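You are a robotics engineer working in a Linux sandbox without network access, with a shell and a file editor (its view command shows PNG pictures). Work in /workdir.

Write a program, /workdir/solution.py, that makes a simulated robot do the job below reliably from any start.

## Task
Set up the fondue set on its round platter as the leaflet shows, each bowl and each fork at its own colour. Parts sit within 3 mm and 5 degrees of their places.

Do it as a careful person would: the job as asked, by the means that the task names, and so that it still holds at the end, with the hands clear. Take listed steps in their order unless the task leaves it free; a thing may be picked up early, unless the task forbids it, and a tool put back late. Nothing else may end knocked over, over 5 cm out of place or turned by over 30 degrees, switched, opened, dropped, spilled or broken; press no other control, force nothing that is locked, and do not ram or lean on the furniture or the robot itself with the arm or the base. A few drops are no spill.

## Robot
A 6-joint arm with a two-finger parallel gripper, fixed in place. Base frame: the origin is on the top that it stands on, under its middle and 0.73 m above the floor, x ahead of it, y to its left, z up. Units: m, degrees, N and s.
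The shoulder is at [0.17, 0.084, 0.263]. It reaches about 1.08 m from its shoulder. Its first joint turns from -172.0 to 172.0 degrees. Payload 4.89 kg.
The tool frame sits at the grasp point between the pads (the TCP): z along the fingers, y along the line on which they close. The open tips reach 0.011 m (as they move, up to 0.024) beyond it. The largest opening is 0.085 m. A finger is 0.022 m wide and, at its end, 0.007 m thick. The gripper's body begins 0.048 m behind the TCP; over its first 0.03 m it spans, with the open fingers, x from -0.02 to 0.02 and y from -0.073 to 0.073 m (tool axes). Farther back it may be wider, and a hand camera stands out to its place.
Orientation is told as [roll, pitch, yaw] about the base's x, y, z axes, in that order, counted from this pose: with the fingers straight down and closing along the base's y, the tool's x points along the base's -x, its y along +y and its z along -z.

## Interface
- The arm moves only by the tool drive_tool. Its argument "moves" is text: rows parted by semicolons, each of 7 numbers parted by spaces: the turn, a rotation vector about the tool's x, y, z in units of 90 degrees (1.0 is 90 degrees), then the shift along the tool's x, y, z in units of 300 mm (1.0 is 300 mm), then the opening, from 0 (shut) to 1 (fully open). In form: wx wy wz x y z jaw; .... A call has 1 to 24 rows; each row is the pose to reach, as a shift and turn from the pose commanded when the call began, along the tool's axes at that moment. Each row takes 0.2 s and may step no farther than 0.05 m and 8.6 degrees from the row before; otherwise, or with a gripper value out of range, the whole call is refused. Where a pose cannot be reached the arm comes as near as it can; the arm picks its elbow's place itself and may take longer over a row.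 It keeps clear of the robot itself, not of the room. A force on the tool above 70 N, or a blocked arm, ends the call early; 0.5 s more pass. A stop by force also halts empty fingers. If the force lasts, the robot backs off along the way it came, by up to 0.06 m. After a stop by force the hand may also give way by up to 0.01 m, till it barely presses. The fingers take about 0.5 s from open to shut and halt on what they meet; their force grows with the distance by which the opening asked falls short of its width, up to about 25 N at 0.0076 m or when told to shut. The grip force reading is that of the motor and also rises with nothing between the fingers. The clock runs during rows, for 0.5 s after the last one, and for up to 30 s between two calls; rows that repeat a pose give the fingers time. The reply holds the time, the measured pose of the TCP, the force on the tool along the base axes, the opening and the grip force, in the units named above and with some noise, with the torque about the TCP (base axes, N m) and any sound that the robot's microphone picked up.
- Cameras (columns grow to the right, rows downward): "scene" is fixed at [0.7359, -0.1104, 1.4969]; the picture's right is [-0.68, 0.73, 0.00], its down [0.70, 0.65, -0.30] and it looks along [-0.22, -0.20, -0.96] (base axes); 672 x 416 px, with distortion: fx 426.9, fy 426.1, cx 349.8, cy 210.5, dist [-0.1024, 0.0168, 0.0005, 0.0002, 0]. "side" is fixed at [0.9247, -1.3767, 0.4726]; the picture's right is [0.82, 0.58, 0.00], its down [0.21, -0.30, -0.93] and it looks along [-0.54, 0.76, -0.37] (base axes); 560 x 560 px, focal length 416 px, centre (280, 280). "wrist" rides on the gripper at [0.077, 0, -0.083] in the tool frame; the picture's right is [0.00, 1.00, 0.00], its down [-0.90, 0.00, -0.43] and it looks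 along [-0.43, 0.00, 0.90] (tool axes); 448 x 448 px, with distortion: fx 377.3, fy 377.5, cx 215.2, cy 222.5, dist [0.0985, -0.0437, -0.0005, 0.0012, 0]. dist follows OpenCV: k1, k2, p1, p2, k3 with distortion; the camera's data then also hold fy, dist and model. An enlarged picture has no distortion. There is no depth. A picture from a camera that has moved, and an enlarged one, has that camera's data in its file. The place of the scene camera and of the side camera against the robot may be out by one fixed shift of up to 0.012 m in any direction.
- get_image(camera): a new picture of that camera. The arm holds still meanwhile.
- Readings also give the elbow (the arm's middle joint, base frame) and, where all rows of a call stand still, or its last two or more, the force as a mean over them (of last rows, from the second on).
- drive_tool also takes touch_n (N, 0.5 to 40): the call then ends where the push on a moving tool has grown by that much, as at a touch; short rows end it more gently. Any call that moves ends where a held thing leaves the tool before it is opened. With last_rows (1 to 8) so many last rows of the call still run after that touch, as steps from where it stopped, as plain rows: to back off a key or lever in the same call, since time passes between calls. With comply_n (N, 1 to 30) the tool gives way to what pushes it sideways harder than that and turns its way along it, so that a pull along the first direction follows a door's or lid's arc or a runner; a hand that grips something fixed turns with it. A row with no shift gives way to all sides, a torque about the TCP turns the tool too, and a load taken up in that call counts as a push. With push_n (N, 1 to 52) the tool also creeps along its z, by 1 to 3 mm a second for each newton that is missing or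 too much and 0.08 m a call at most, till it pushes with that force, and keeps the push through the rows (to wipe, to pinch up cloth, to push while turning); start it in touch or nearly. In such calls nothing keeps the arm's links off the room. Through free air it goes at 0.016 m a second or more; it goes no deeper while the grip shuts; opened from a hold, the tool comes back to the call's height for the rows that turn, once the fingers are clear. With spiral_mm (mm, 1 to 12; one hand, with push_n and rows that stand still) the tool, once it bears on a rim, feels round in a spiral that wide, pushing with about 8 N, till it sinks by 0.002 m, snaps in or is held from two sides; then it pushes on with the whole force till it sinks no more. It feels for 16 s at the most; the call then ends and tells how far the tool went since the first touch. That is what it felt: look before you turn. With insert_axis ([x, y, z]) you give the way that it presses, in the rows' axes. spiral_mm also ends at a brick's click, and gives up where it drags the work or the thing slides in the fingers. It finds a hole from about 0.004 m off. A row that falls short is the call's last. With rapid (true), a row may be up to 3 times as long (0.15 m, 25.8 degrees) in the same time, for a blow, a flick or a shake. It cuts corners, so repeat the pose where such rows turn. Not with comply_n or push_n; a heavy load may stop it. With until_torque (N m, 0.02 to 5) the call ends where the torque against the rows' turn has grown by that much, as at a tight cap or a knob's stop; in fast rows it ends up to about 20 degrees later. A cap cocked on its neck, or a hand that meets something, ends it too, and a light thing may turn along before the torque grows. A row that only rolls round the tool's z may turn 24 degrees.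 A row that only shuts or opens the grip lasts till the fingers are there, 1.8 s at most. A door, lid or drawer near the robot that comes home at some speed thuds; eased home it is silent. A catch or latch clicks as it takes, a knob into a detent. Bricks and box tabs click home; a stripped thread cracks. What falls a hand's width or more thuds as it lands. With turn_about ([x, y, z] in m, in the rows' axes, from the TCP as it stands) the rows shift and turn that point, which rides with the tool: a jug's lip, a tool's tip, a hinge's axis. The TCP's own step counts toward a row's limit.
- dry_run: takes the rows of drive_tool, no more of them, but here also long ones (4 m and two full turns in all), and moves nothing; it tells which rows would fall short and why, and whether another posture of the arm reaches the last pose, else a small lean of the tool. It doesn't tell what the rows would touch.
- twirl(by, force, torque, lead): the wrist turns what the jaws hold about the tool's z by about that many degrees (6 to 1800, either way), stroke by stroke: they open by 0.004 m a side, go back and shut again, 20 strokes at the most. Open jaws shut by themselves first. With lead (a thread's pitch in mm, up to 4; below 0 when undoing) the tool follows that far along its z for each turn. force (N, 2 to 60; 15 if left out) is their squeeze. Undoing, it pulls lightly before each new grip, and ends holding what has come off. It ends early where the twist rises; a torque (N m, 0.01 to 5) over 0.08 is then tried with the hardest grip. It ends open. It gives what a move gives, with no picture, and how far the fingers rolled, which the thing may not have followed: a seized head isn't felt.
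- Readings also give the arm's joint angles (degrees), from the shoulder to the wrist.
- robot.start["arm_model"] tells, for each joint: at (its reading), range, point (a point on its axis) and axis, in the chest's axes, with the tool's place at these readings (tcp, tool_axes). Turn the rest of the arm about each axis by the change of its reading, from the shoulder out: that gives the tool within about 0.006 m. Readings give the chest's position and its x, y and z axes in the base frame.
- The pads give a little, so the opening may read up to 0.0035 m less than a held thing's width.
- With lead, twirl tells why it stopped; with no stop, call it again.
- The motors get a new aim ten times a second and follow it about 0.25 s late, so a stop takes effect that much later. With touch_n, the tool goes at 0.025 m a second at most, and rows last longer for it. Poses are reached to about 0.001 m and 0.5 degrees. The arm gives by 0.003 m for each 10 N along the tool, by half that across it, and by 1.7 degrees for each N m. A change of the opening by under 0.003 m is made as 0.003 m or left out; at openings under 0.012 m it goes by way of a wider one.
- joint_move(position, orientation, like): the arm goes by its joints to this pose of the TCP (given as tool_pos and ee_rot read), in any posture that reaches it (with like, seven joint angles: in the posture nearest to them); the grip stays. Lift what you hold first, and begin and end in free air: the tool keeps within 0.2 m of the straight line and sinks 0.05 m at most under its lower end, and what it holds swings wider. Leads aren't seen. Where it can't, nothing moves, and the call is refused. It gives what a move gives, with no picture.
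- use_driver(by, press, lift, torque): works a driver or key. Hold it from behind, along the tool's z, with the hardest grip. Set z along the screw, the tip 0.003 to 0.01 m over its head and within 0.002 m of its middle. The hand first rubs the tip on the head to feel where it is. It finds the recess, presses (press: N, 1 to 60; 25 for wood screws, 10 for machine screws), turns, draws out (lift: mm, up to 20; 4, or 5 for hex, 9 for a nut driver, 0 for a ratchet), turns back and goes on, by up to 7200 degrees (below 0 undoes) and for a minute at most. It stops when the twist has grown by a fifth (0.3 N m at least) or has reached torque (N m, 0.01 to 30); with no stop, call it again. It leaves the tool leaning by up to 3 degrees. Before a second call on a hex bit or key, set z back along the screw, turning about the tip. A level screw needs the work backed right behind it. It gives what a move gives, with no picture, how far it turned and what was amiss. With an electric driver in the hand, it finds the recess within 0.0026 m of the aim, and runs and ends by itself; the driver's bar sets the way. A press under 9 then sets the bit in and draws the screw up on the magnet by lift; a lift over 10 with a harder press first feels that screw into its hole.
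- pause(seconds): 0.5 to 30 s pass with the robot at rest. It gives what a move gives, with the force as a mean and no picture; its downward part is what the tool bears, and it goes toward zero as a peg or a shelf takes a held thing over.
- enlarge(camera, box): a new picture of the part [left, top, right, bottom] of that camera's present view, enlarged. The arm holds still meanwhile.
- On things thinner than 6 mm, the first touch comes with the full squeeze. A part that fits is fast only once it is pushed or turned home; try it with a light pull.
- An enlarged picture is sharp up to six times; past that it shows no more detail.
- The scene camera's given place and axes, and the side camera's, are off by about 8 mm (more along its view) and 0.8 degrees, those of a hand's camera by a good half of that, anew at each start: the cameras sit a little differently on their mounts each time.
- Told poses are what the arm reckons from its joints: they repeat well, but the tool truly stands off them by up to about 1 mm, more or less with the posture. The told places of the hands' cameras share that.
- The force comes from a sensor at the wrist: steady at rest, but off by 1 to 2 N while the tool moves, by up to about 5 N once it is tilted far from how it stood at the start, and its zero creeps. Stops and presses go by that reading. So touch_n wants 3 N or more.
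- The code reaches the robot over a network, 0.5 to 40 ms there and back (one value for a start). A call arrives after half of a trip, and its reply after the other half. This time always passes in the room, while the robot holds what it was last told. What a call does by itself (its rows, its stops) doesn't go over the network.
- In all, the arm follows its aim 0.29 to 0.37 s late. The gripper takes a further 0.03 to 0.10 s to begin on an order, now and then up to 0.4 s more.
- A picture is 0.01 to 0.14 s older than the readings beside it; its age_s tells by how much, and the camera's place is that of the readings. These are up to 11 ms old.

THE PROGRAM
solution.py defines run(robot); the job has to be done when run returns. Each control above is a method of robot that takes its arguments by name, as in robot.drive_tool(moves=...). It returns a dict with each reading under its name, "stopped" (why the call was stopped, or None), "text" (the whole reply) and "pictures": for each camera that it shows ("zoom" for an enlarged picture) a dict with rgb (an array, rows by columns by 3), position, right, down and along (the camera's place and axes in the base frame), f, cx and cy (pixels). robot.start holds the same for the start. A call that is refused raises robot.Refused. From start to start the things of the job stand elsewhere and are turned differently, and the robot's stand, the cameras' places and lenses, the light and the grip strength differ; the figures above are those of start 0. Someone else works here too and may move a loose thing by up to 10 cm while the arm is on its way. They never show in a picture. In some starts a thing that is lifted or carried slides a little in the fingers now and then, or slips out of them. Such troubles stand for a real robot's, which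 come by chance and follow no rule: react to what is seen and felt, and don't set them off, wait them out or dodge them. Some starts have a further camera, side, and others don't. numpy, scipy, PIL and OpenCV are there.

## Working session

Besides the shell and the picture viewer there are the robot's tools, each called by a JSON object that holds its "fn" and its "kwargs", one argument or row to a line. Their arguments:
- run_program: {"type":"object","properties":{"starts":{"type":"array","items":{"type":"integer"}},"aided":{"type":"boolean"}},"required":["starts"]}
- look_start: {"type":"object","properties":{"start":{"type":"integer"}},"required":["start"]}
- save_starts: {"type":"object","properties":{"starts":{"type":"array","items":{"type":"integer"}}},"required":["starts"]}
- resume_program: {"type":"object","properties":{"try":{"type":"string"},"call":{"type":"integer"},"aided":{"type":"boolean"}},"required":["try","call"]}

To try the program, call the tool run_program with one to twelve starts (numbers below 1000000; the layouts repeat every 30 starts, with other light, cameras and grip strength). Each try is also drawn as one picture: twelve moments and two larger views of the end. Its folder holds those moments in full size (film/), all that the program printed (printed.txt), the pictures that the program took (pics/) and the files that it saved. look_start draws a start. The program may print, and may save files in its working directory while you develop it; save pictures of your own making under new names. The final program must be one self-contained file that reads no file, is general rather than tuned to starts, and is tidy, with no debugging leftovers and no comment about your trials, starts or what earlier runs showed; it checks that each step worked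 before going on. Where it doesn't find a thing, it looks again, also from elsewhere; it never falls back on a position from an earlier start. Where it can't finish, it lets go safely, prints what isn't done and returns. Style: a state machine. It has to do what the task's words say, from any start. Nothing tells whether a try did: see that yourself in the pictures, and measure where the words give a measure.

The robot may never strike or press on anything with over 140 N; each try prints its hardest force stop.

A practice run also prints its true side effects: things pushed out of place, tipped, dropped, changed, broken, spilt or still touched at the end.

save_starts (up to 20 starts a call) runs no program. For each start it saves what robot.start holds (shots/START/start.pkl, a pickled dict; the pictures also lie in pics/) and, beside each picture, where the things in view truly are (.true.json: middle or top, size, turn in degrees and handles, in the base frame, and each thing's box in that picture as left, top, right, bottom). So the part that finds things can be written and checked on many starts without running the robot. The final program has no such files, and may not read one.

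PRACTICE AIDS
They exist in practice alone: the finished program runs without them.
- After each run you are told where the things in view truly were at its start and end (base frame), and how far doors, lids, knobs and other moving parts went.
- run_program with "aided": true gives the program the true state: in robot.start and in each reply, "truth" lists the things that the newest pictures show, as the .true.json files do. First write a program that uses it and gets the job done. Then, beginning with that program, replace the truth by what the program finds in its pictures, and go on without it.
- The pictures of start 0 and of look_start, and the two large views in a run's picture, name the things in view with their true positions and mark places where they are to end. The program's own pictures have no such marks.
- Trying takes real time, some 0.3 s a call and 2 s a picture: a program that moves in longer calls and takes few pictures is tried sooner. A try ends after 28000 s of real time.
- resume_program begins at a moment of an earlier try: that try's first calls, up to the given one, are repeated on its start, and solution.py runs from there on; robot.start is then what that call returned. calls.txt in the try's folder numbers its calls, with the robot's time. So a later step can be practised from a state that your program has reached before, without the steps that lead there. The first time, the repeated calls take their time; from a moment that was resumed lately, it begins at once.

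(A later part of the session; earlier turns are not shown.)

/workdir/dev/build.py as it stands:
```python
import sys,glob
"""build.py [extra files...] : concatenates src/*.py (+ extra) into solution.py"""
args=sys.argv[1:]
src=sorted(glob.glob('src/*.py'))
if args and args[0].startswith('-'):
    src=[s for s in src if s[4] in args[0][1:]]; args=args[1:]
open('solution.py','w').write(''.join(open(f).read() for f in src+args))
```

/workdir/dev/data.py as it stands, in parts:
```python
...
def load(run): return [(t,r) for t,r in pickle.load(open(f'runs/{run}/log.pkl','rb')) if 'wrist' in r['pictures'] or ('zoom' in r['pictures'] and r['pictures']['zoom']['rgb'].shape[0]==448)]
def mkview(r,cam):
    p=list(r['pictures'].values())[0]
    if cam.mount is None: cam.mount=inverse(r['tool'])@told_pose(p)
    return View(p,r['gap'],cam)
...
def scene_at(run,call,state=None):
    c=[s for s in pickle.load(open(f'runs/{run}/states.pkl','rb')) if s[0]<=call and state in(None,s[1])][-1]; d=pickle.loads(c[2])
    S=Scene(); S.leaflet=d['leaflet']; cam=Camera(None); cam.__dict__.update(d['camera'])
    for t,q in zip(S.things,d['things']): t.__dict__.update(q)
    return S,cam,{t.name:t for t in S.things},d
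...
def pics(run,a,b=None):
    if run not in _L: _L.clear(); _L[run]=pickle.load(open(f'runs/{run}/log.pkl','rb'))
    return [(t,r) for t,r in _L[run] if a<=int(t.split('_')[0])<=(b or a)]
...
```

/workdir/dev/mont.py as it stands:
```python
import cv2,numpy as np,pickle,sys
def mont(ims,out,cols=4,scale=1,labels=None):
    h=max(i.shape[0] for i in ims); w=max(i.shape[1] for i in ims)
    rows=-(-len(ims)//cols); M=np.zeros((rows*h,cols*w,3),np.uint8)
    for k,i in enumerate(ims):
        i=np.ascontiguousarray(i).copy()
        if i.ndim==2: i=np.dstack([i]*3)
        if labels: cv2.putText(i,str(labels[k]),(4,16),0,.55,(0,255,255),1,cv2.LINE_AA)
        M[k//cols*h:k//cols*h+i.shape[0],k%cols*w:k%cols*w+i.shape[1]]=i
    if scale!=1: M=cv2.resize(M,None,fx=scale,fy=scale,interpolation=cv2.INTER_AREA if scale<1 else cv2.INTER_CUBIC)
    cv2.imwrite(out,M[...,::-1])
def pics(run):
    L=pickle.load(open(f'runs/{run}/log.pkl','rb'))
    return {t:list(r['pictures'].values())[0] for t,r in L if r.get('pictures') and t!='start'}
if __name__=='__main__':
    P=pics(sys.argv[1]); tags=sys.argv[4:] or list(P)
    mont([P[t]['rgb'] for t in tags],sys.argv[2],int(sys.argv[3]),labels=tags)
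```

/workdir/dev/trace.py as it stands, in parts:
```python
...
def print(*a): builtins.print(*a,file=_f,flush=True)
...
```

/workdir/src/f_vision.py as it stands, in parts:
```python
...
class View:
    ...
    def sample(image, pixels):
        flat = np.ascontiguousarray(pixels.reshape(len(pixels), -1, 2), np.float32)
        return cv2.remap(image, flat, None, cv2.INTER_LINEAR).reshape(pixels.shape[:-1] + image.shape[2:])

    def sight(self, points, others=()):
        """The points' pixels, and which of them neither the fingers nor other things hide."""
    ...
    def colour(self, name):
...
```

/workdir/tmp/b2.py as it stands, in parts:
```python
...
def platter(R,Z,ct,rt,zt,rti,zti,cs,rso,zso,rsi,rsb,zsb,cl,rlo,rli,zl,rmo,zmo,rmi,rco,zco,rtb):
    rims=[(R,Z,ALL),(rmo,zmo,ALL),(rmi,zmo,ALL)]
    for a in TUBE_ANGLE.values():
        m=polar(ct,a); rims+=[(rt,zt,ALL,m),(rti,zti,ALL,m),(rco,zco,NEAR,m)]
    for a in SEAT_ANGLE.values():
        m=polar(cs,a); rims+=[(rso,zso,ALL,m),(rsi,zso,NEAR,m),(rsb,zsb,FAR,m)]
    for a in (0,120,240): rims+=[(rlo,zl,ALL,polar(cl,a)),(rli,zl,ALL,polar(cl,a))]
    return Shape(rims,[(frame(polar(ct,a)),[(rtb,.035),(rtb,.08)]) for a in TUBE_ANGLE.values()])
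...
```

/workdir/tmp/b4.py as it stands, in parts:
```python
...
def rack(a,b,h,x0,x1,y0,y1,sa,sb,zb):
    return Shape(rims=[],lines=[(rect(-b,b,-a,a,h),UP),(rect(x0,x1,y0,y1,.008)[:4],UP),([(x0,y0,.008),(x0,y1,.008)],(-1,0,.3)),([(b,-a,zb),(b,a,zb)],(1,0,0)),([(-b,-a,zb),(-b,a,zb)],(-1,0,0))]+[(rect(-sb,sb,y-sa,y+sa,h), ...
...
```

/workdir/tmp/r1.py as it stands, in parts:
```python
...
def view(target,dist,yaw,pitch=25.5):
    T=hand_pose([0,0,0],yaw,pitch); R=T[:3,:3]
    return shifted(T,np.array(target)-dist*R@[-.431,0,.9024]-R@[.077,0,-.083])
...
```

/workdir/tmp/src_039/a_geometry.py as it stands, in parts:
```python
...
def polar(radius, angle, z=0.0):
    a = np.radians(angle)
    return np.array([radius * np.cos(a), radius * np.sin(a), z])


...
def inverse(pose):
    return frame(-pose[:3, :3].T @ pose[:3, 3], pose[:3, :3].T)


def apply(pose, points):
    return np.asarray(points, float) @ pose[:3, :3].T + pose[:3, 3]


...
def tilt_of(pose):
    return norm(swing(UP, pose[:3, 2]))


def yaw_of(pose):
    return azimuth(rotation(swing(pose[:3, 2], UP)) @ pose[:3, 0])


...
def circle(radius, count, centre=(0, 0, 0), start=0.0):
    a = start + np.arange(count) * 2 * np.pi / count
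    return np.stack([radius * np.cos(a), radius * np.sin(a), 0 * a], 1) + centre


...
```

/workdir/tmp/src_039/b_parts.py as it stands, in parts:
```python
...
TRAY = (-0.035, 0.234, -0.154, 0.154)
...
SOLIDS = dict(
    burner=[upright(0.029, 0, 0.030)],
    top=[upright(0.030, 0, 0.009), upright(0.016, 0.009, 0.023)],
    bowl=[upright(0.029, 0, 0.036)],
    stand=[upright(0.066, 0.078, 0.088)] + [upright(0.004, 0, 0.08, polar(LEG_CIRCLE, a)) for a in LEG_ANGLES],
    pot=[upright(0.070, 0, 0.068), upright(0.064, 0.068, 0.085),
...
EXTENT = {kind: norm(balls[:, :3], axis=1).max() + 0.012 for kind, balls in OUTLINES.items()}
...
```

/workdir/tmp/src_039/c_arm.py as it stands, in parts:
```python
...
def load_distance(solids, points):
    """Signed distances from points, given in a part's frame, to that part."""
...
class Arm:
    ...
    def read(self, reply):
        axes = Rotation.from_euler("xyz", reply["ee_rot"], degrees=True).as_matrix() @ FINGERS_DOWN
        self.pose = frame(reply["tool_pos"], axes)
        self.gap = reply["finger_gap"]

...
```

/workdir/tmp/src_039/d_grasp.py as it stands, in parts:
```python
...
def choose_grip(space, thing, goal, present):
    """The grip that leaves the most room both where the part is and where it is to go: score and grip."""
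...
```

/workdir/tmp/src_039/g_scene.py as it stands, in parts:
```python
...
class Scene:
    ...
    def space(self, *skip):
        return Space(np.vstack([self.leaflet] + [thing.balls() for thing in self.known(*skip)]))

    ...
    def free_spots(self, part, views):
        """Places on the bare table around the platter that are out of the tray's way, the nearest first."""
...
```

View /workdir/runs/039_start174/film.png

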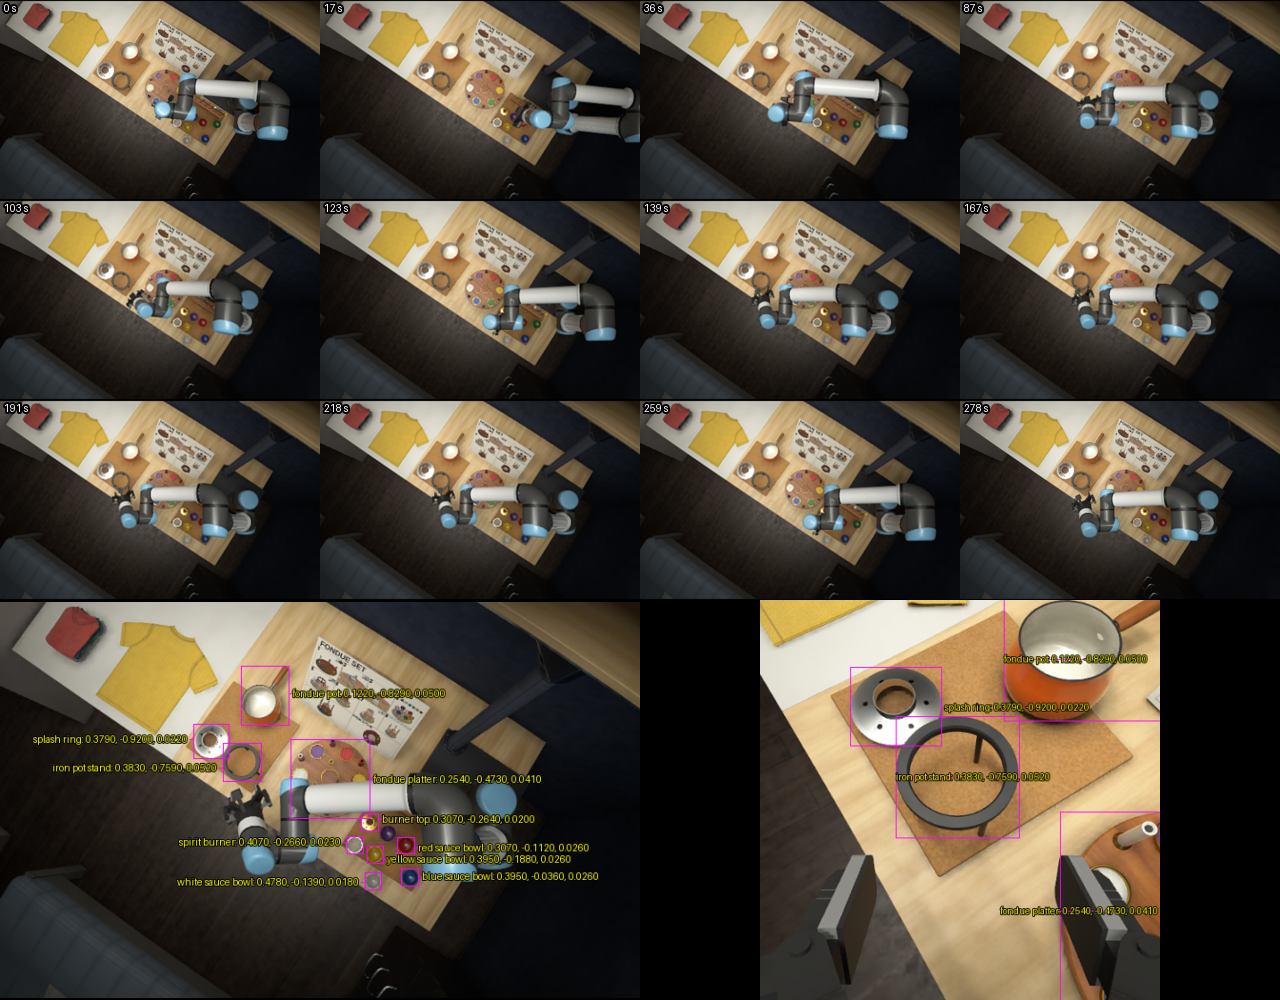

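```bash
cd /workdir; python3 dev/build.py; head -24 runs/040_start174/trace.txt | cut -c1-170; cat > tmp/d174.py <<'E'
exec(open('dev/data.py').read())
run='040_start174'
st=[s for s in pickle.load(open(f'runs/{run}/states.pkl','rb')) if s[1]=='CHOOSE'][0]
S,cam,N,d=scene_at(run,st[0],'CHOOSE')
for t in S.things: print(t.name,(t.position*1000).round(),'%.0f t%.0f'%(yaw_of(t.pose),tilt_of(t.pose)))
V=[mkview(r,cam) for t,r in pics(run,0,999) if 'PLATTER' in t or 'CALIB' in t]
print(len(V)); p=N['white bowl']; sp=S.free_spots(p,V); print(len(sp))
for s in sp[:25]: print((s[:3,3]*1000).round(),choose_grip(S.space(p),p,s,d['aim'])[0])
ims=[]
for v in V:
    im=v.rgb.copy(); im[v.colour('table')<128]//=3; ims.append(im)
cv2.imwrite('tmp/a.png',np.vstack([np.hstack(ims[:3]),np.hstack(ims[3:6])])[...,::-1])
E
python3 tmp/d174.py
```

```text
   0 FIND_RACK cpu 1.2 rack [ 203. -145.   -0.] yaw 0.0 pulled 0.000
   7 FIND_PLATTER cpu 1.6 
   9 CALIBRATE cpu37.2 doubt: stand, pot, ring cam [-4.7 -2.  -8.6] [ 0.24 -0.14 -0.01] leaflet 502 [vs truth [ 0.1  0.4 -0.6] y-0.4 t0]
  20 SURVEY    cpu10.1 doubt: 
  24 SURVEY    cpu 0.0 doubt: 
CHOOSE: there is no room to take hold of the burner or what is in its way
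  24 CHOOSE    cpu 0.1 burner [ 407.3 -265.9    8.3] t0.0 gap 85.3 [vs truth [0.3 0.1 0.3] y0.0 t0]
  24 RECOVER   cpu 0.0 burner [ 407.3 -265.9    8.3] t0.0 gap 70.0 [vs truth [0.3 0.1 0.3] y0.0 t0]
  28 SURVEY    cpu 0.3 doubt: stand
  32 SURVEY    cpu 0.4 doubt: 
  37 SURVEY    cpu 0.0 doubt: 
CHOOSE: there is no room to take hold of the burner or what is in its way
  37 CHOOSE    cpu 0.1 burner [ 407.3 -265.6    8.5] t0.0 gap 70.0 [vs truth [0.3 0.4 0.5] y0.0 t0]
  37 RECOVER   cpu 0.0 burner [ 407.3 -265.6    8.5] t0.0 gap 70.0 [vs truth [0.3 0.4 0.5] y0.0 t0]
  41 SURVEY    cpu 0.3 doubt: stand
  46 SURVEY    cpu 0.4 doubt: 
  51 SURVEY    cpu 0.0 doubt: 
CHOOSE: there is no room to take hold of the burner or what is in its way
  51 CHOOSE    cpu 0.1 burner [ 407.2 -265.6    8.8] t0.0 gap 70.0 [vs truth [0.2 0.4 0.8] y0.0 t0]
  51 RECOVER   cpu 0.0 burner [ 407.2 -265.6    8.8] t0.0 gap 70.0 [vs truth [0.2 0.4 0.8] y0.0 t0]
  55 SURVEY    cpu 0.3 doubt: stand
  60 SURVEY    cpu 0.3 doubt: 
  65 SURVEY    cpu 0.0 doubt: 
CHOOSE: there is no room to take hold of the burner or what is in its way
platter [ 254. -473.   -1.] 89 t0
rack [ 201. -149.    0.] -0 t0
burner [ 407. -266.    8.] -0 t0
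top [ 307. -264.    8.] 0 t0
red bowl [ 307. -112.    8.] -0 t0
purple bowl [ 307. -188.    8.] -0 t0
white bowl [ 477. -139.    2.] 0 t0
blue bowl [395. -36.   8.] -0 t0
yellow bowl [ 395. -188.    8.] -0 t0
green bowl [261. -21.   8.] -0 t0
stand [ 383. -759.    7.] 89 t0
pot [ 170. -830.    8.] 179 t0
ring [ 379. -920.    7.] 89 t0
red fork [ 201. -169.    8.] 90 t0
purple fork [ 200. -209.    8.] 90 t0
white fork [ 201. -129.    8.] 90 t0
blue fork [201. -89.   8.] 90 t0
yellow fork [201. -49.   8.] 90 t0
green fork [ 200. -249.    8.] 90 t0
6
0
```

```bash
cd /workdir; cat >> tmp/d174.py <<'E'
space=S.space(p)
for distance, bearing in itertools.product((0.2, 0.23, 0.26, 0.3), range(0, 360, 6)):
    spot = S.platter.position + polar(distance, bearing)
    if abs(apply(inverse(S.rack.pose), spot)[1]) < TRAY[3] + EXTENT[p.kind] or (load_distance(SOLIDS[p.kind], space.points - spot) - space.radii).min() < 0.022: continue
    around = np.vstack([circle(EXTENT[p.kind], 24, spot), spot])
    print(distance,bearing,(spot*1000).round(),[round(view.sample(view.colour("table"), pixels).mean() / 255,2) for view in V for pixels, seen in [view.sight(around)] if seen.all()])
for v in V:
    pix,seen=v.sight(circle(.02,20,S.platter.position+polar(.21,-10)))
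    if seen.all():
        b=(v.sample(v.rgb,pix)*cam.balance/255).astype(np.float32); print(cv2.cvtColor(b[None],cv2.COLOR_RGB2HSV)[0].mean(0))
print(cam.balance)
E
python3 tmp/d174.py | tail -42
```

```text
0.23 348 [ 479. -520.   -1.] [np.float64(0.71)]
0.23 354 [ 483. -497.   -1.] [np.float64(0.67)]
0.26 0 [ 514. -473.   -1.] [np.float64(0.65)]
0.26 6 [ 513. -445.   -1.] [np.float64(0.69)]
0.26 12 [ 508. -419.   -1.] [np.float64(0.89)]
0.26 18 [ 501. -392.   -1.] [np.float64(0.86)]
0.26 24 [ 492. -367.   -1.] [np.float64(0.81)]
0.26 270 [ 254. -733.   -1.] [np.float64(0.42), np.float64(0.36), np.float64(0.63), np.float64(0.49)]
0.26 276 [ 281. -731.   -1.] [np.float64(0.32), np.float64(0.41), np.float64(0.46)]
0.26 282 [ 308. -727.   -1.] [np.float64(0.42), np.float64(0.29)]
0.26 312 [ 428. -666.   -1.] [np.float64(0.3), np.float64(0.09)]
0.26 318 [ 447. -647.   -1.] [np.float64(0.44), np.float64(0.51), np.float64(0.04)]
0.26 324 [ 464. -625.   -1.] [np.float64(0.61), np.float64(0.68)]
0.26 330 [ 479. -603.   -1.] [np.float64(0.72)]
0.26 336 [ 492. -578.   -1.] [np.float64(0.59)]
0.26 342 [ 501. -553.   -1.] [np.float64(0.66)]
0.26 348 [ 508. -527.   -1.] [np.float64(0.75)]
0.26 354 [ 513. -500.   -1.] [np.float64(0.58)]
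0.3 0 [ 554. -473.   -1.] [np.float64(0.55)]
0.3 6 [ 552. -441.   -1.] [np.float64(0.75)]
0.3 12 [ 548. -410.   -1.] [np.float64(0.79)]
0.3 18 [ 539. -380.   -1.] [np.float64(0.88)]
0.3 162 [ -31. -380.   -1.] [np.float64(0.21)]
0.3 168 [ -39. -410.   -1.] [np.float64(0.2)]
0.3 174 [ -44. -441.   -1.] [np.float64(0.3)]
0.3 180 [ -46. -473.   -1.] [np.float64(0.23)]
0.3 186 [ -44. -504.   -1.] [np.float64(0.1)]
0.3 192 [ -39. -535.   -1.] [np.float64(0.12), np.float64(0.0)]
0.3 198 [ -31. -565.   -1.] [np.float64(0.0), np.float64(0.06)]
0.3 204 [ -20. -595.   -1.] [np.float64(0.07), np.float64(0.14)]
0.3 312 [ 455. -696.   -1.] [np.float64(0.34)]
0.3 318 [ 477. -673.   -1.] [np.float64(0.22)]
0.3 324 [ 497. -649.   -1.] [np.float64(0.61)]
0.3 330 [ 514. -623.   -1.] []
0.3 336 [ 528. -595.   -1.] []
0.3 342 [ 539. -565.   -1.] [np.float64(0.6)]
0.3 348 [ 548. -535.   -1.] [np.float64(0.59)]
0.3 354 [ 552. -504.   -1.] [np.float64(0.44)]
[56.36  0.27  1.  ]
[56.71  0.27  1.  ]
[59.58  0.14  1.  ]
[1. 1. 1.]
```

View /workdir/tmp/a.png

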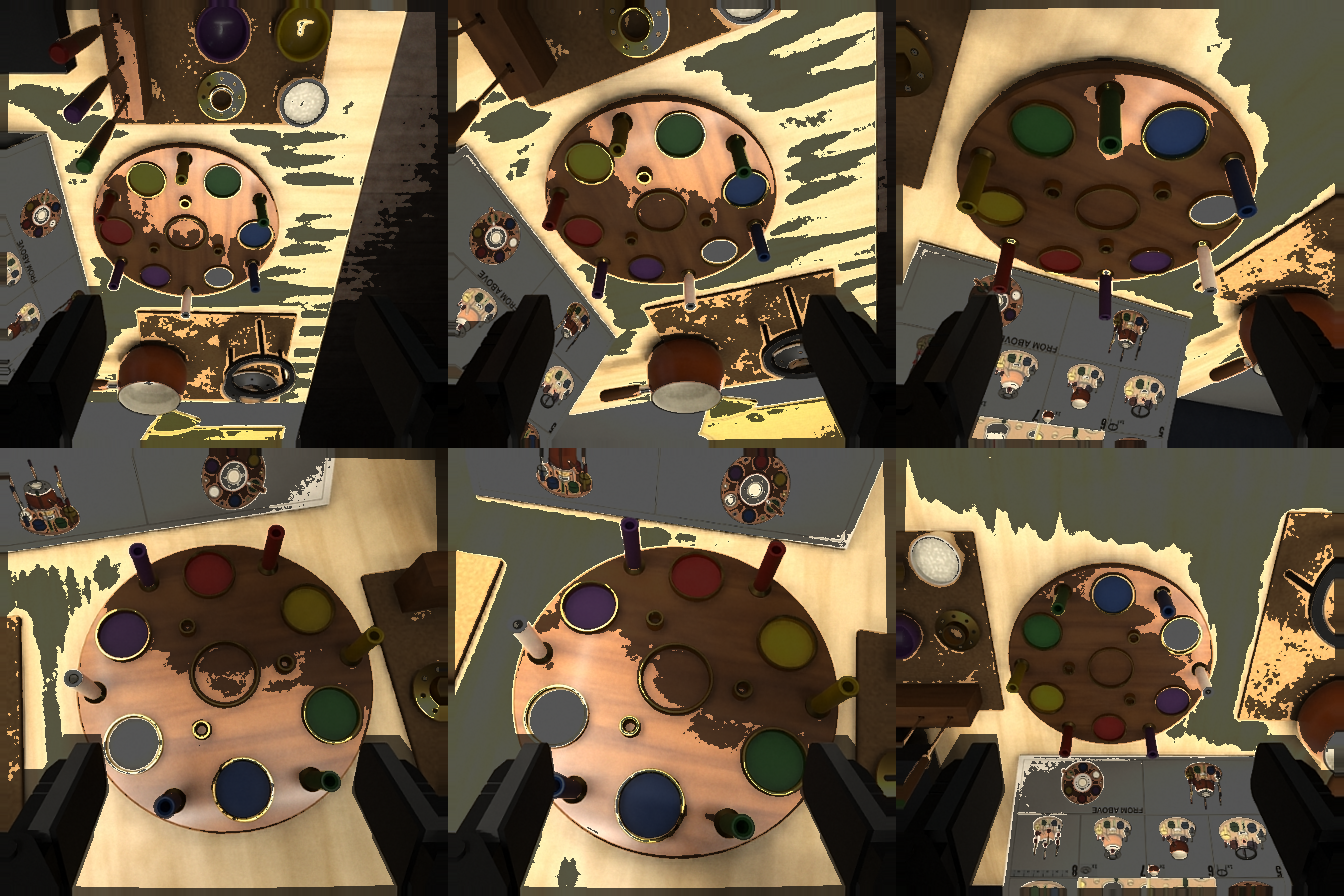

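```bash
cd /workdir && wc -l src/*.py solution.py
```

```text
   107 src/a_geometry.py
   115 src/b_parts.py
   256 src/c_arm.py
    74 src/d_grasp.py
   158 src/e_shapes.py
   262 src/f_vision.py
   311 src/g_scene.py
   691 src/h_task.py
  1974 solution.py
  3948 total
```

```bash
cd /workdir && cat src/g_scene.py
```

```text
# ------------------------------------------------------------------ what is known of the table

SURE, LIKELY = 0.52, 0.40


def levelled(kind, pose):
    """The upright pose that has its top where the given one has."""
    return spun(yaw_of(pose), top_of(kind, pose) - HEIGHT[kind] * UP)


def slid(pose, tool, x, z, roll, pitch):
    """A held part's pose after a shift along and a turn about the tool's axes."""
    return tool @ frame((x, 0, z), rotation([roll, pitch, 0])) @ inverse(tool) @ pose


def swung(pose, pivot, end, place):
    """A fork's pose after a swing about one point of its axis that brings another, its end, toward a place."""
    turn = rotation(swing(apply(pose, end) - apply(pose, pivot), place - apply(pose, pivot)))
    return frame(apply(pose, pivot), turn @ pose[:3, :3]) @ frame(-pivot)


def is_glossy(kind, pose, views):
    """Whether the inside shows sharp glints, as a glazed bowl does and the burner's wadding does not."""
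    top, glints = top_of(kind, pose), []
    inside = np.vstack([circle(r, int(r / 0.0004) + 1, top - 0.004 * UP) for r in np.arange(0, 0.019, 0.002)])
    for view in views:
        pixels, seen = view.sight(inside)
        if seen.mean() > 0.8:
            grey, scale = view.rgb.astype(np.float32).mean(2), view.scale(top)
            fine, coarse = (cv2.GaussianBlur(grey, (0, 0), size * scale) for size in (0.0007, 0.002))
            detail = view.sample(fine - coarse, pixels[seen])
            glints.append(detail.max() / (np.median(abs(detail)) + 1e-6))
    return bool(glints) and np.mean(glints) > 10


class Scene:
    """The things on the table, and how they are found and followed in pictures."""

    def __init__(self):
        self.platter, self.rack = Thing("platter"), Thing("rack")
        self.steps = [[Thing("burner")], [Thing("top")], [Thing("bowl", colour) for colour in SEAT_ANGLE],
                      [Thing("stand")], [Thing("pot")], [Thing("ring")],
                      [Thing("fork", colour) for colour in TUBE_ANGLE]]
        self.parts = [part for step in self.steps for part in step]
        self.things = [self.platter, self.rack, *self.parts]
        self.leaflet = np.zeros((0, 4))

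    def of_kind(self, *kinds):
        return [part for part in self.parts if part.kind in kinds]

    def known(self, *skip):
        return [thing for thing in self.things if thing.pose is not None and thing not in skip]

    def space(self, *skip):
        return Space(np.vstack([self.leaflet] + [thing.balls() for thing in self.known(*skip)]))

    def others(self, thing):
        return [(other.kind, other.pose) for other in self.known(thing)]

    def goal(self, part):
        return self.platter.pose @ part.place_on_platter()

    def slots(self):
        return [self.rack.pose @ spun(90, (0, slot, TRAY_TOP)) for slot in SLOTS]

    def shape(self, thing):
        if thing is not self.platter:
            return SHAPES[thing.kind]
        return platter_shape(tuple(bowl.colour for bowl in self.of_kind("bowl") if not bowl.placed),
                             not self.parts[0].placed)

    def tray_margin(self, point):
        """How far within the tray's edges the point lies."""
        x, y, _ = apply(inverse(self.rack.pose), point)
        return min(x - TRAY[0], TRAY[1] - x, y - TRAY[2], TRAY[3] - y)

    def is_over_platter(self, point):
        return self.platter.pose is not None and norm((point - self.platter.position)[:2]) < 0.14

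    def level_under(self, point):
        """The height of what bears a part there; off the platter and tray, between the table's and a mat's."""
        if self.is_over_platter(point):
            return PLATTER_TOP
        return TRAY_TOP if self.tray_margin(point) > 0 else 0.003

    def borne_by(self, thing):
        if thing is self.platter:
            return [part for part in self.parts if part.placed]
        if thing is self.rack and thing.pose is not None:
            return [part for part in self.known(thing, self.platter) if self.tray_margin(part.position) > 0.008]
        return []

    def put(self, thing, pose):
        """Notes a thing's pose; what it bears goes along with it."""
        for part in self.borne_by(thing):
            part.pose = pose @ inverse(thing.pose) @ part.pose
        thing.pose, thing.in_doubt, thing.looks = pose, False, 0

    def rate(self, thing, pose, views):
        """How well the pictures bear the pose out (0 to 1), and how much of the thing they show."""
        shape, others = self.shape(thing), self.others(thing)
        clear, share = match(shape, pose, views, others)
        return clear * min(1.0, 0.4 + colour_share(shape, thing.colour, pose, views, others)), share

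    def examine(self, thing, guess, views, reach, any_yaw=False):
        """The thing's pose near the guess: upright, unless leaning clearly suits the pictures better."""
        kind, shape, others = thing.kind, self.shape(thing), self.others(thing)

        def fitted(pose, spread, reach):
            return fit(shape, pose, views, spread, reach, others, frame(top_of(kind, pose)))

        def fitted_leaning(pose):
            return fitted(fitted(pose, lean, 0.005), lean, 0.0025)

        def clearness(pose):
            return match(shape, pose, views, others)[0]

        def evidence(pose):
            clear, share = match(shape, pose, views, others)
            return (clear - 0.35) * share

        def with_best_yaw(pose, spread):
            yaws = range(0, SYMMETRY[kind], 3) if any_yaw else range(-14, 15, 2) if kind == "pot" else ()
            return fitted(max((pose @ spun(yaw) for yaw in yaws), key=evidence), spread, 0.0025) if yaws else pose

        if kind in ("platter", "rack", "leaflet"):
            flat = spun(yaw_of(guess), guess[:3, 3] * [1, 1, 0])
            return fitted(flat, [reach / 2, reach / 2, 3e-4, 0.02, 0.02, 300 * reach], reach)
        if kind == "fork":
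            middle, cap = 0.05 * UP, FORK_LENGTH * UP
            places = sweep(SHAPES["cap"], thing.colour, [guess], views, 0.012 + reach, 0.001)[:3]
            poses = [guess] + [swung(guess, middle, cap, apply(place, cap)) for place in places]
            return max((fit(shape, pose, views, [0.0015, 0.0015, 0.001, 1, 1, 0.01], 0.0025, others, pose @ frame(cap))
                        for pose in poses), key=lambda pose: self.rate(thing, pose, views)[0])
        is_near = max(view.scale(guess[:3, 3]) for view in views) > 1300
        depth = 0.004 if is_near or kind in LARGE else 0.001
        level, lean = [reach, reach, depth, 0.1, 0.1, 3], [0.004, 0.004, depth, 8, 8, 3]
        pose = with_best_yaw(fitted(levelled(kind, guess), level, reach), level)
        if self.tray_margin(pose[:3, 3]) > 0.03 and clearness(pose) > 0.55:
            return pose
        leaning = fitted_leaning(guess if tilt_of(guess) > 2 else pose)
        if kind in LARGE and tilt_of(guess) > 2:
            as_before = fitted(guess, [0.002, 0.002, 0.001, 1, 1, 1], 0.0025)
            if clearness(as_before) > max(clearness(pose), clearness(leaning)) - 0.03 and not any_yaw:
                return as_before
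        if is_near and kind not in LARGE and 0.4 < clearness(leaning) < 0.72:
            middle = frame(HEIGHT[kind] / 2 * UP)
            tips = (middle @ frame(axes=rotation(polar(16, way))) @ inverse(middle) for way in (0, 90, 180, 270))
            leaning = max(leaning, *(fitted_leaning(pose @ tip) for tip in tips), key=clearness)
        if tilt_of(leaning) > 2:
            leaning = with_best_yaw(leaning, lean)
        gain = 0.025 if kind in LARGE or (is_near and kind != "burner") else 0.09
        return leaning if tilt_of(leaning) > 2 and clearness(leaning) > clearness(pose) + gain else pose

    def is_bare_seat(self, point, views):
        """Whether one of the platter's seats lies under the point, with nothing in it."""
        seats = [self.platter.pose @ frame(polar(SEAT_CIRCLE, angle)) for angle in SEAT_ANGLE.values()]
        return any(norm((seat[:3, 3] - point)[:2]) < 0.025 and match(SHAPES["seat"], seat, views)[0] > 0.7
                   for seat in seats)

    def is_possible(self, thing, pose, views):
        """Whether the thing can be there: not sunk into what bears it, nor mistaken for something else."""
        middle = middle_of(thing.kind, pose)
        on_platter = thing in self.parts and self.is_over_platter(middle)
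        if min(pose[2, 3], top_of(thing.kind, pose)[2]) < PLATTER_TOP * on_platter - 0.007:
            return False
        if on_platter and thing.kind in ("bowl", "burner") and tilt_of(pose) > 8 and self.is_bare_seat(middle, views):
            return False
        return all(norm(middle - other.middle) > 0.012 for other in self.known(thing)
                   if not other.in_doubt and {other.kind, thing.kind} != {"stand", "top"})

    def shows(self, thing, share):
        return share > (0.06 if thing is self.platter else 0.2)

    def is_in_sight(self, thing, views):
        return self.shows(thing, 0.8 * self.rate(thing, thing.pose, views)[1])

    def follow(self, thing, views, reaches=(0.0035, 0.008)):
        """Tells whether the pictures show the thing near where it was, and notes its pose."""
        for reach in reaches:
            pose = self.examine(thing, thing.pose, views, reach)
            rating, share = self.rate(thing, pose, views)
            if rating > LIKELY and self.shows(thing, share) and self.is_possible(thing, pose, views):
                self.put(thing, pose)
                return True
        return False

    def sightings(self, thing, views, centre, span):
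        """Places around the centre where the pictures show the thing, as (rating, pose), best first."""
        turn = dict(platter=6, rack=4, pot=12, stand=30, ring=20, top=15).get(thing.kind, 360)
        level = 0.0 if thing.kind in ("platter", "rack") else self.level_under(centre)
        guesses = [spun(yaw, (*centre[:2], level)) for yaw in range(0, SYMMETRY[thing.kind] or 360, turn)]
        tried, found = [], []
        for guess in sweep(self.shape(thing), thing.colour, guesses, views, span, 0.004):
            if len(tried) < 7 and all(norm(guess - other) > 0.012 for other in tried) and (
                    sum(norm(guess[:3, 3] - other[:3, 3]) < 0.03 for other in tried) < 3):
                tried.append(guess)
                if thing in self.parts:
                    guess = shifted(guess, (self.level_under(guess[:3, 3]) - level) * UP)
                pose = self.examine(thing, guess, views, 0.008, any_yaw=True)
                rating, share = self.rate(thing, pose, views)
                if share > (0.8 if thing.kind == "pot" else 0.3) and self.is_possible(thing, pose, views):
                    found.append((rating, pose))
        return sorted(found, key=lambda entry: -entry[0])

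    def search(self, thing, views, centre, span, needed=SURE):
        """Tells whether the pictures show the thing around the centre, and notes its pose."""
        for rating, pose in self.sightings(thing, views, centre, span):
            is_pale = thing.name in ("burner", "white bowl")
            if rating > needed and not (is_pale and is_glossy(thing.kind, pose, views) != (thing.kind == "bowl")):
                self.put(thing, pose)
                return True
        return False

    def search_rack(self, views):
        """Tells by their caps which fork stands in which slot."""
        forks, shape = self.of_kind("fork"), SHAPES["fork"]
        table = []
        for slot in self.slots():
            poses = [slot @ frame(axes=rotation([lean, 0, 0])) for lean in np.arange(-3, 3.1, 1)]
            pose = max(poses, key=lambda pose: match(shape, pose, views)[0])
            table.append((pose, [colour_share(shape, fork.colour, pose, views) for fork in forks]))
        for slot, index in zip(*linear_sum_assignment([shares for _, shares in table], maximize=True)):
            self.put(forks[index], table[slot][0])

    def search_leaflet(self, views):
        """Looks for the leaflet, which faces the platter from somewhere; tells whether it was plain to see."""
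        leaflet, best = Thing("leaflet"), SURE
        guesses = [spun(yaw, self.platter.position - polar(0.22, yaw)) for yaw in range(0, 360, 3)]
        for guess in sweep(SHAPES["leaflet"], None, guesses, views, 0.2, 0.008)[:30]:
            leaflet.pose = self.examine(leaflet, guess, views, 0.012)
            rating = self.rate(leaflet, leaflet.pose, views)[0]
            if rating > best:
                best, self.leaflet = rating, leaflet.balls()
        return best > 0.7

    def free_spots(self, part, views):
        """Places on the bare table around the platter that are out of the tray's way, the nearest first."""
        space, spots = self.space(part), []
        for distance, bearing in itertools.product((0.2, 0.23, 0.26, 0.3), range(0, 360, 6)):
            spot = self.platter.position + polar(distance, bearing)
            if abs(apply(inverse(self.rack.pose), spot)[1]) < TRAY[3] + EXTENT[part.kind] or (
                    load_distance(SOLIDS[part.kind], space.points - spot) - space.radii).min() < 0.022:
                continue
            around = np.vstack([circle(EXTENT[part.kind], 24, spot), spot])
            bare = [view.sample(view.colour("table"), pixels).mean() / 255
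                    for view in views for pixels, seen in [view.sight(around)] if seen.all()]
            if bare and np.median(bare) > 0.9:
                spots.append(spot)
        return [spun(yaw_of(part.pose), spot) for spot in sorted(spots, key=lambda spot: norm(spot - part.position))]

    def calibrate(self, camera, views):
        """Fits the camera's place on its mount to views of the platter, and its colours to the white seat."""
        self.platter.pose = fit(self.shape(self.platter), self.platter.pose, views, [0.01, 0.01, 1e-4, 0.01, 0.01, 2],
                                0.012, camera=camera)
        seat = apply(self.platter.pose, circle(0.012, 12, polar(SEAT_CIRCLE, SEAT_ANGLE["white"], 0.024)))
        whites = np.vstack([view.sample(view.rgb, view.project(seat))[view.sight(seat)[1]] for view in views])
        whites = sorted(whites[whites.min(1) > 0.7 * whites.max(1)].tolist(), key=sum)
        if len(whites) >= 12:
            white = np.median(whites[:len(whites) // 3], 0)
            camera.balance = white.mean() / white
            for view in views:
                view.maps.clear()

    def in_hand(self, part, view):
        """The held part's pose near the one expected, and how well the picture bears it out."""
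        shape, tool, others = SHAPES[part.kind], view.tool, self.others(part)

        def clearest(poses):
            return max(poses, key=lambda pose: match(shape, pose, [view])[0])

        if part.kind == "pot":
            rolled = (slid(part.pose, tool, 0, 0, roll, 0) for roll in range(-9, 10, 3))
            found = [clearest(fit(shape, pose, [view], [0.002, 0.002, 0.002, 2, 2, 1.5], 0.0035, (), tool)
                              for pose in rolled)]
        else:
            found = [part.pose] + [fit(shape, part.pose, [view], spread, reach, others, tool) for spread, reach in (
                ([0.001, 0.001, 0.001, 0.5, 1, 0.7], 0.0025), ([0.004, 0.002, 0.005, 2, 6, 3], 0.008))]
        if part.kind == "stand":
            found[1] = clearest(fit(shape, part.pose @ spun(yaw), [view], [0.001, 0.001, 0.003, 0.5, 1, 0.7], 0.0025,
                                    others, tool) for yaw in (0, -2, 2, -4, 4, -6, 6))
        ratings = [self.rate(part, pose, [view])[0] - doubt for pose, doubt in zip(found, (0, 0.02, 0.09))]
        return found[np.argmax(ratings)], max(ratings)

    def fork_in_hand(self, fork, view, tip):
        """The same for a fork: its handle tells how deep it sits, a close-up of its tip how it has swung."""
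        handle, tines, held = SHAPES["handle"], SHAPES["tines"], 0.22 * UP
        found = [fit(handle, fork.pose @ frame(-depth * UP), [view], [0.001, 0.001, 0.002, 0.01, 1, 0.01], 0.0025, (),
                     view.tool) for depth in (0, 0.004, 0.008, 0.012)]
        pose = found[np.argmax(np.array([match(handle, pose, [view])[0] for pose in found]) + [0.15, 0, 0, 0])]
        flat = pose @ spun(azimuth(pose[:3, :3].T @ view.tool[:3, 1]))
        places = sweep(tines, None, [flat @ spun(yaw) for yaw in range(-30, 31, 15)], [tip], 0.018, 0.0004)[:4]
        found = [fit(SHAPES["fork"], swung(frame(pose[:3, 3], place[:3, :3]), held, 0 * UP, place[:3, 3]), [view, tip],
                     [0.0005, 0.0005, 0.0005, 0.3, 0.3, 8], 0.0012, (), view.tool) for place in places]
        return max(((pose, match(tines, pose, [tip])[0]) for pose in found), key=lambda entry: entry[1])

    def search_hand(self, part, view):
        """The pose of a held part that has slid farther in the fingers."""
        shape = SHAPES[part.kind]
        if part.kind == "fork":
            poses = (slid(part.pose, view.tool, 0, 0, 0, pitch) for pitch in np.arange(-20, 20, 0.25))
            return max(poses, key=lambda pose: match(shape, pose, [view])[0])
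        if part.kind in ("stand", "pot"):
            slides = itertools.product((0,), (0, 0.008), range(-30, 31, 10), range(-16, 17, 8))
        else:
            slides = itertools.product((-0.006, 0, 0.006), (0, 0.006, 0.012), (0,), range(-24, 25, 8))
        poses = (fit(shape, slid(part.pose, view.tool, *slide), [view], [0.003, 0.001, 0.003, 2, 4, 3], 0.005, (),
                     view.tool) for slide in slides)
        return max(poses, key=lambda pose: self.rate(part, pose, [view])[0])
```

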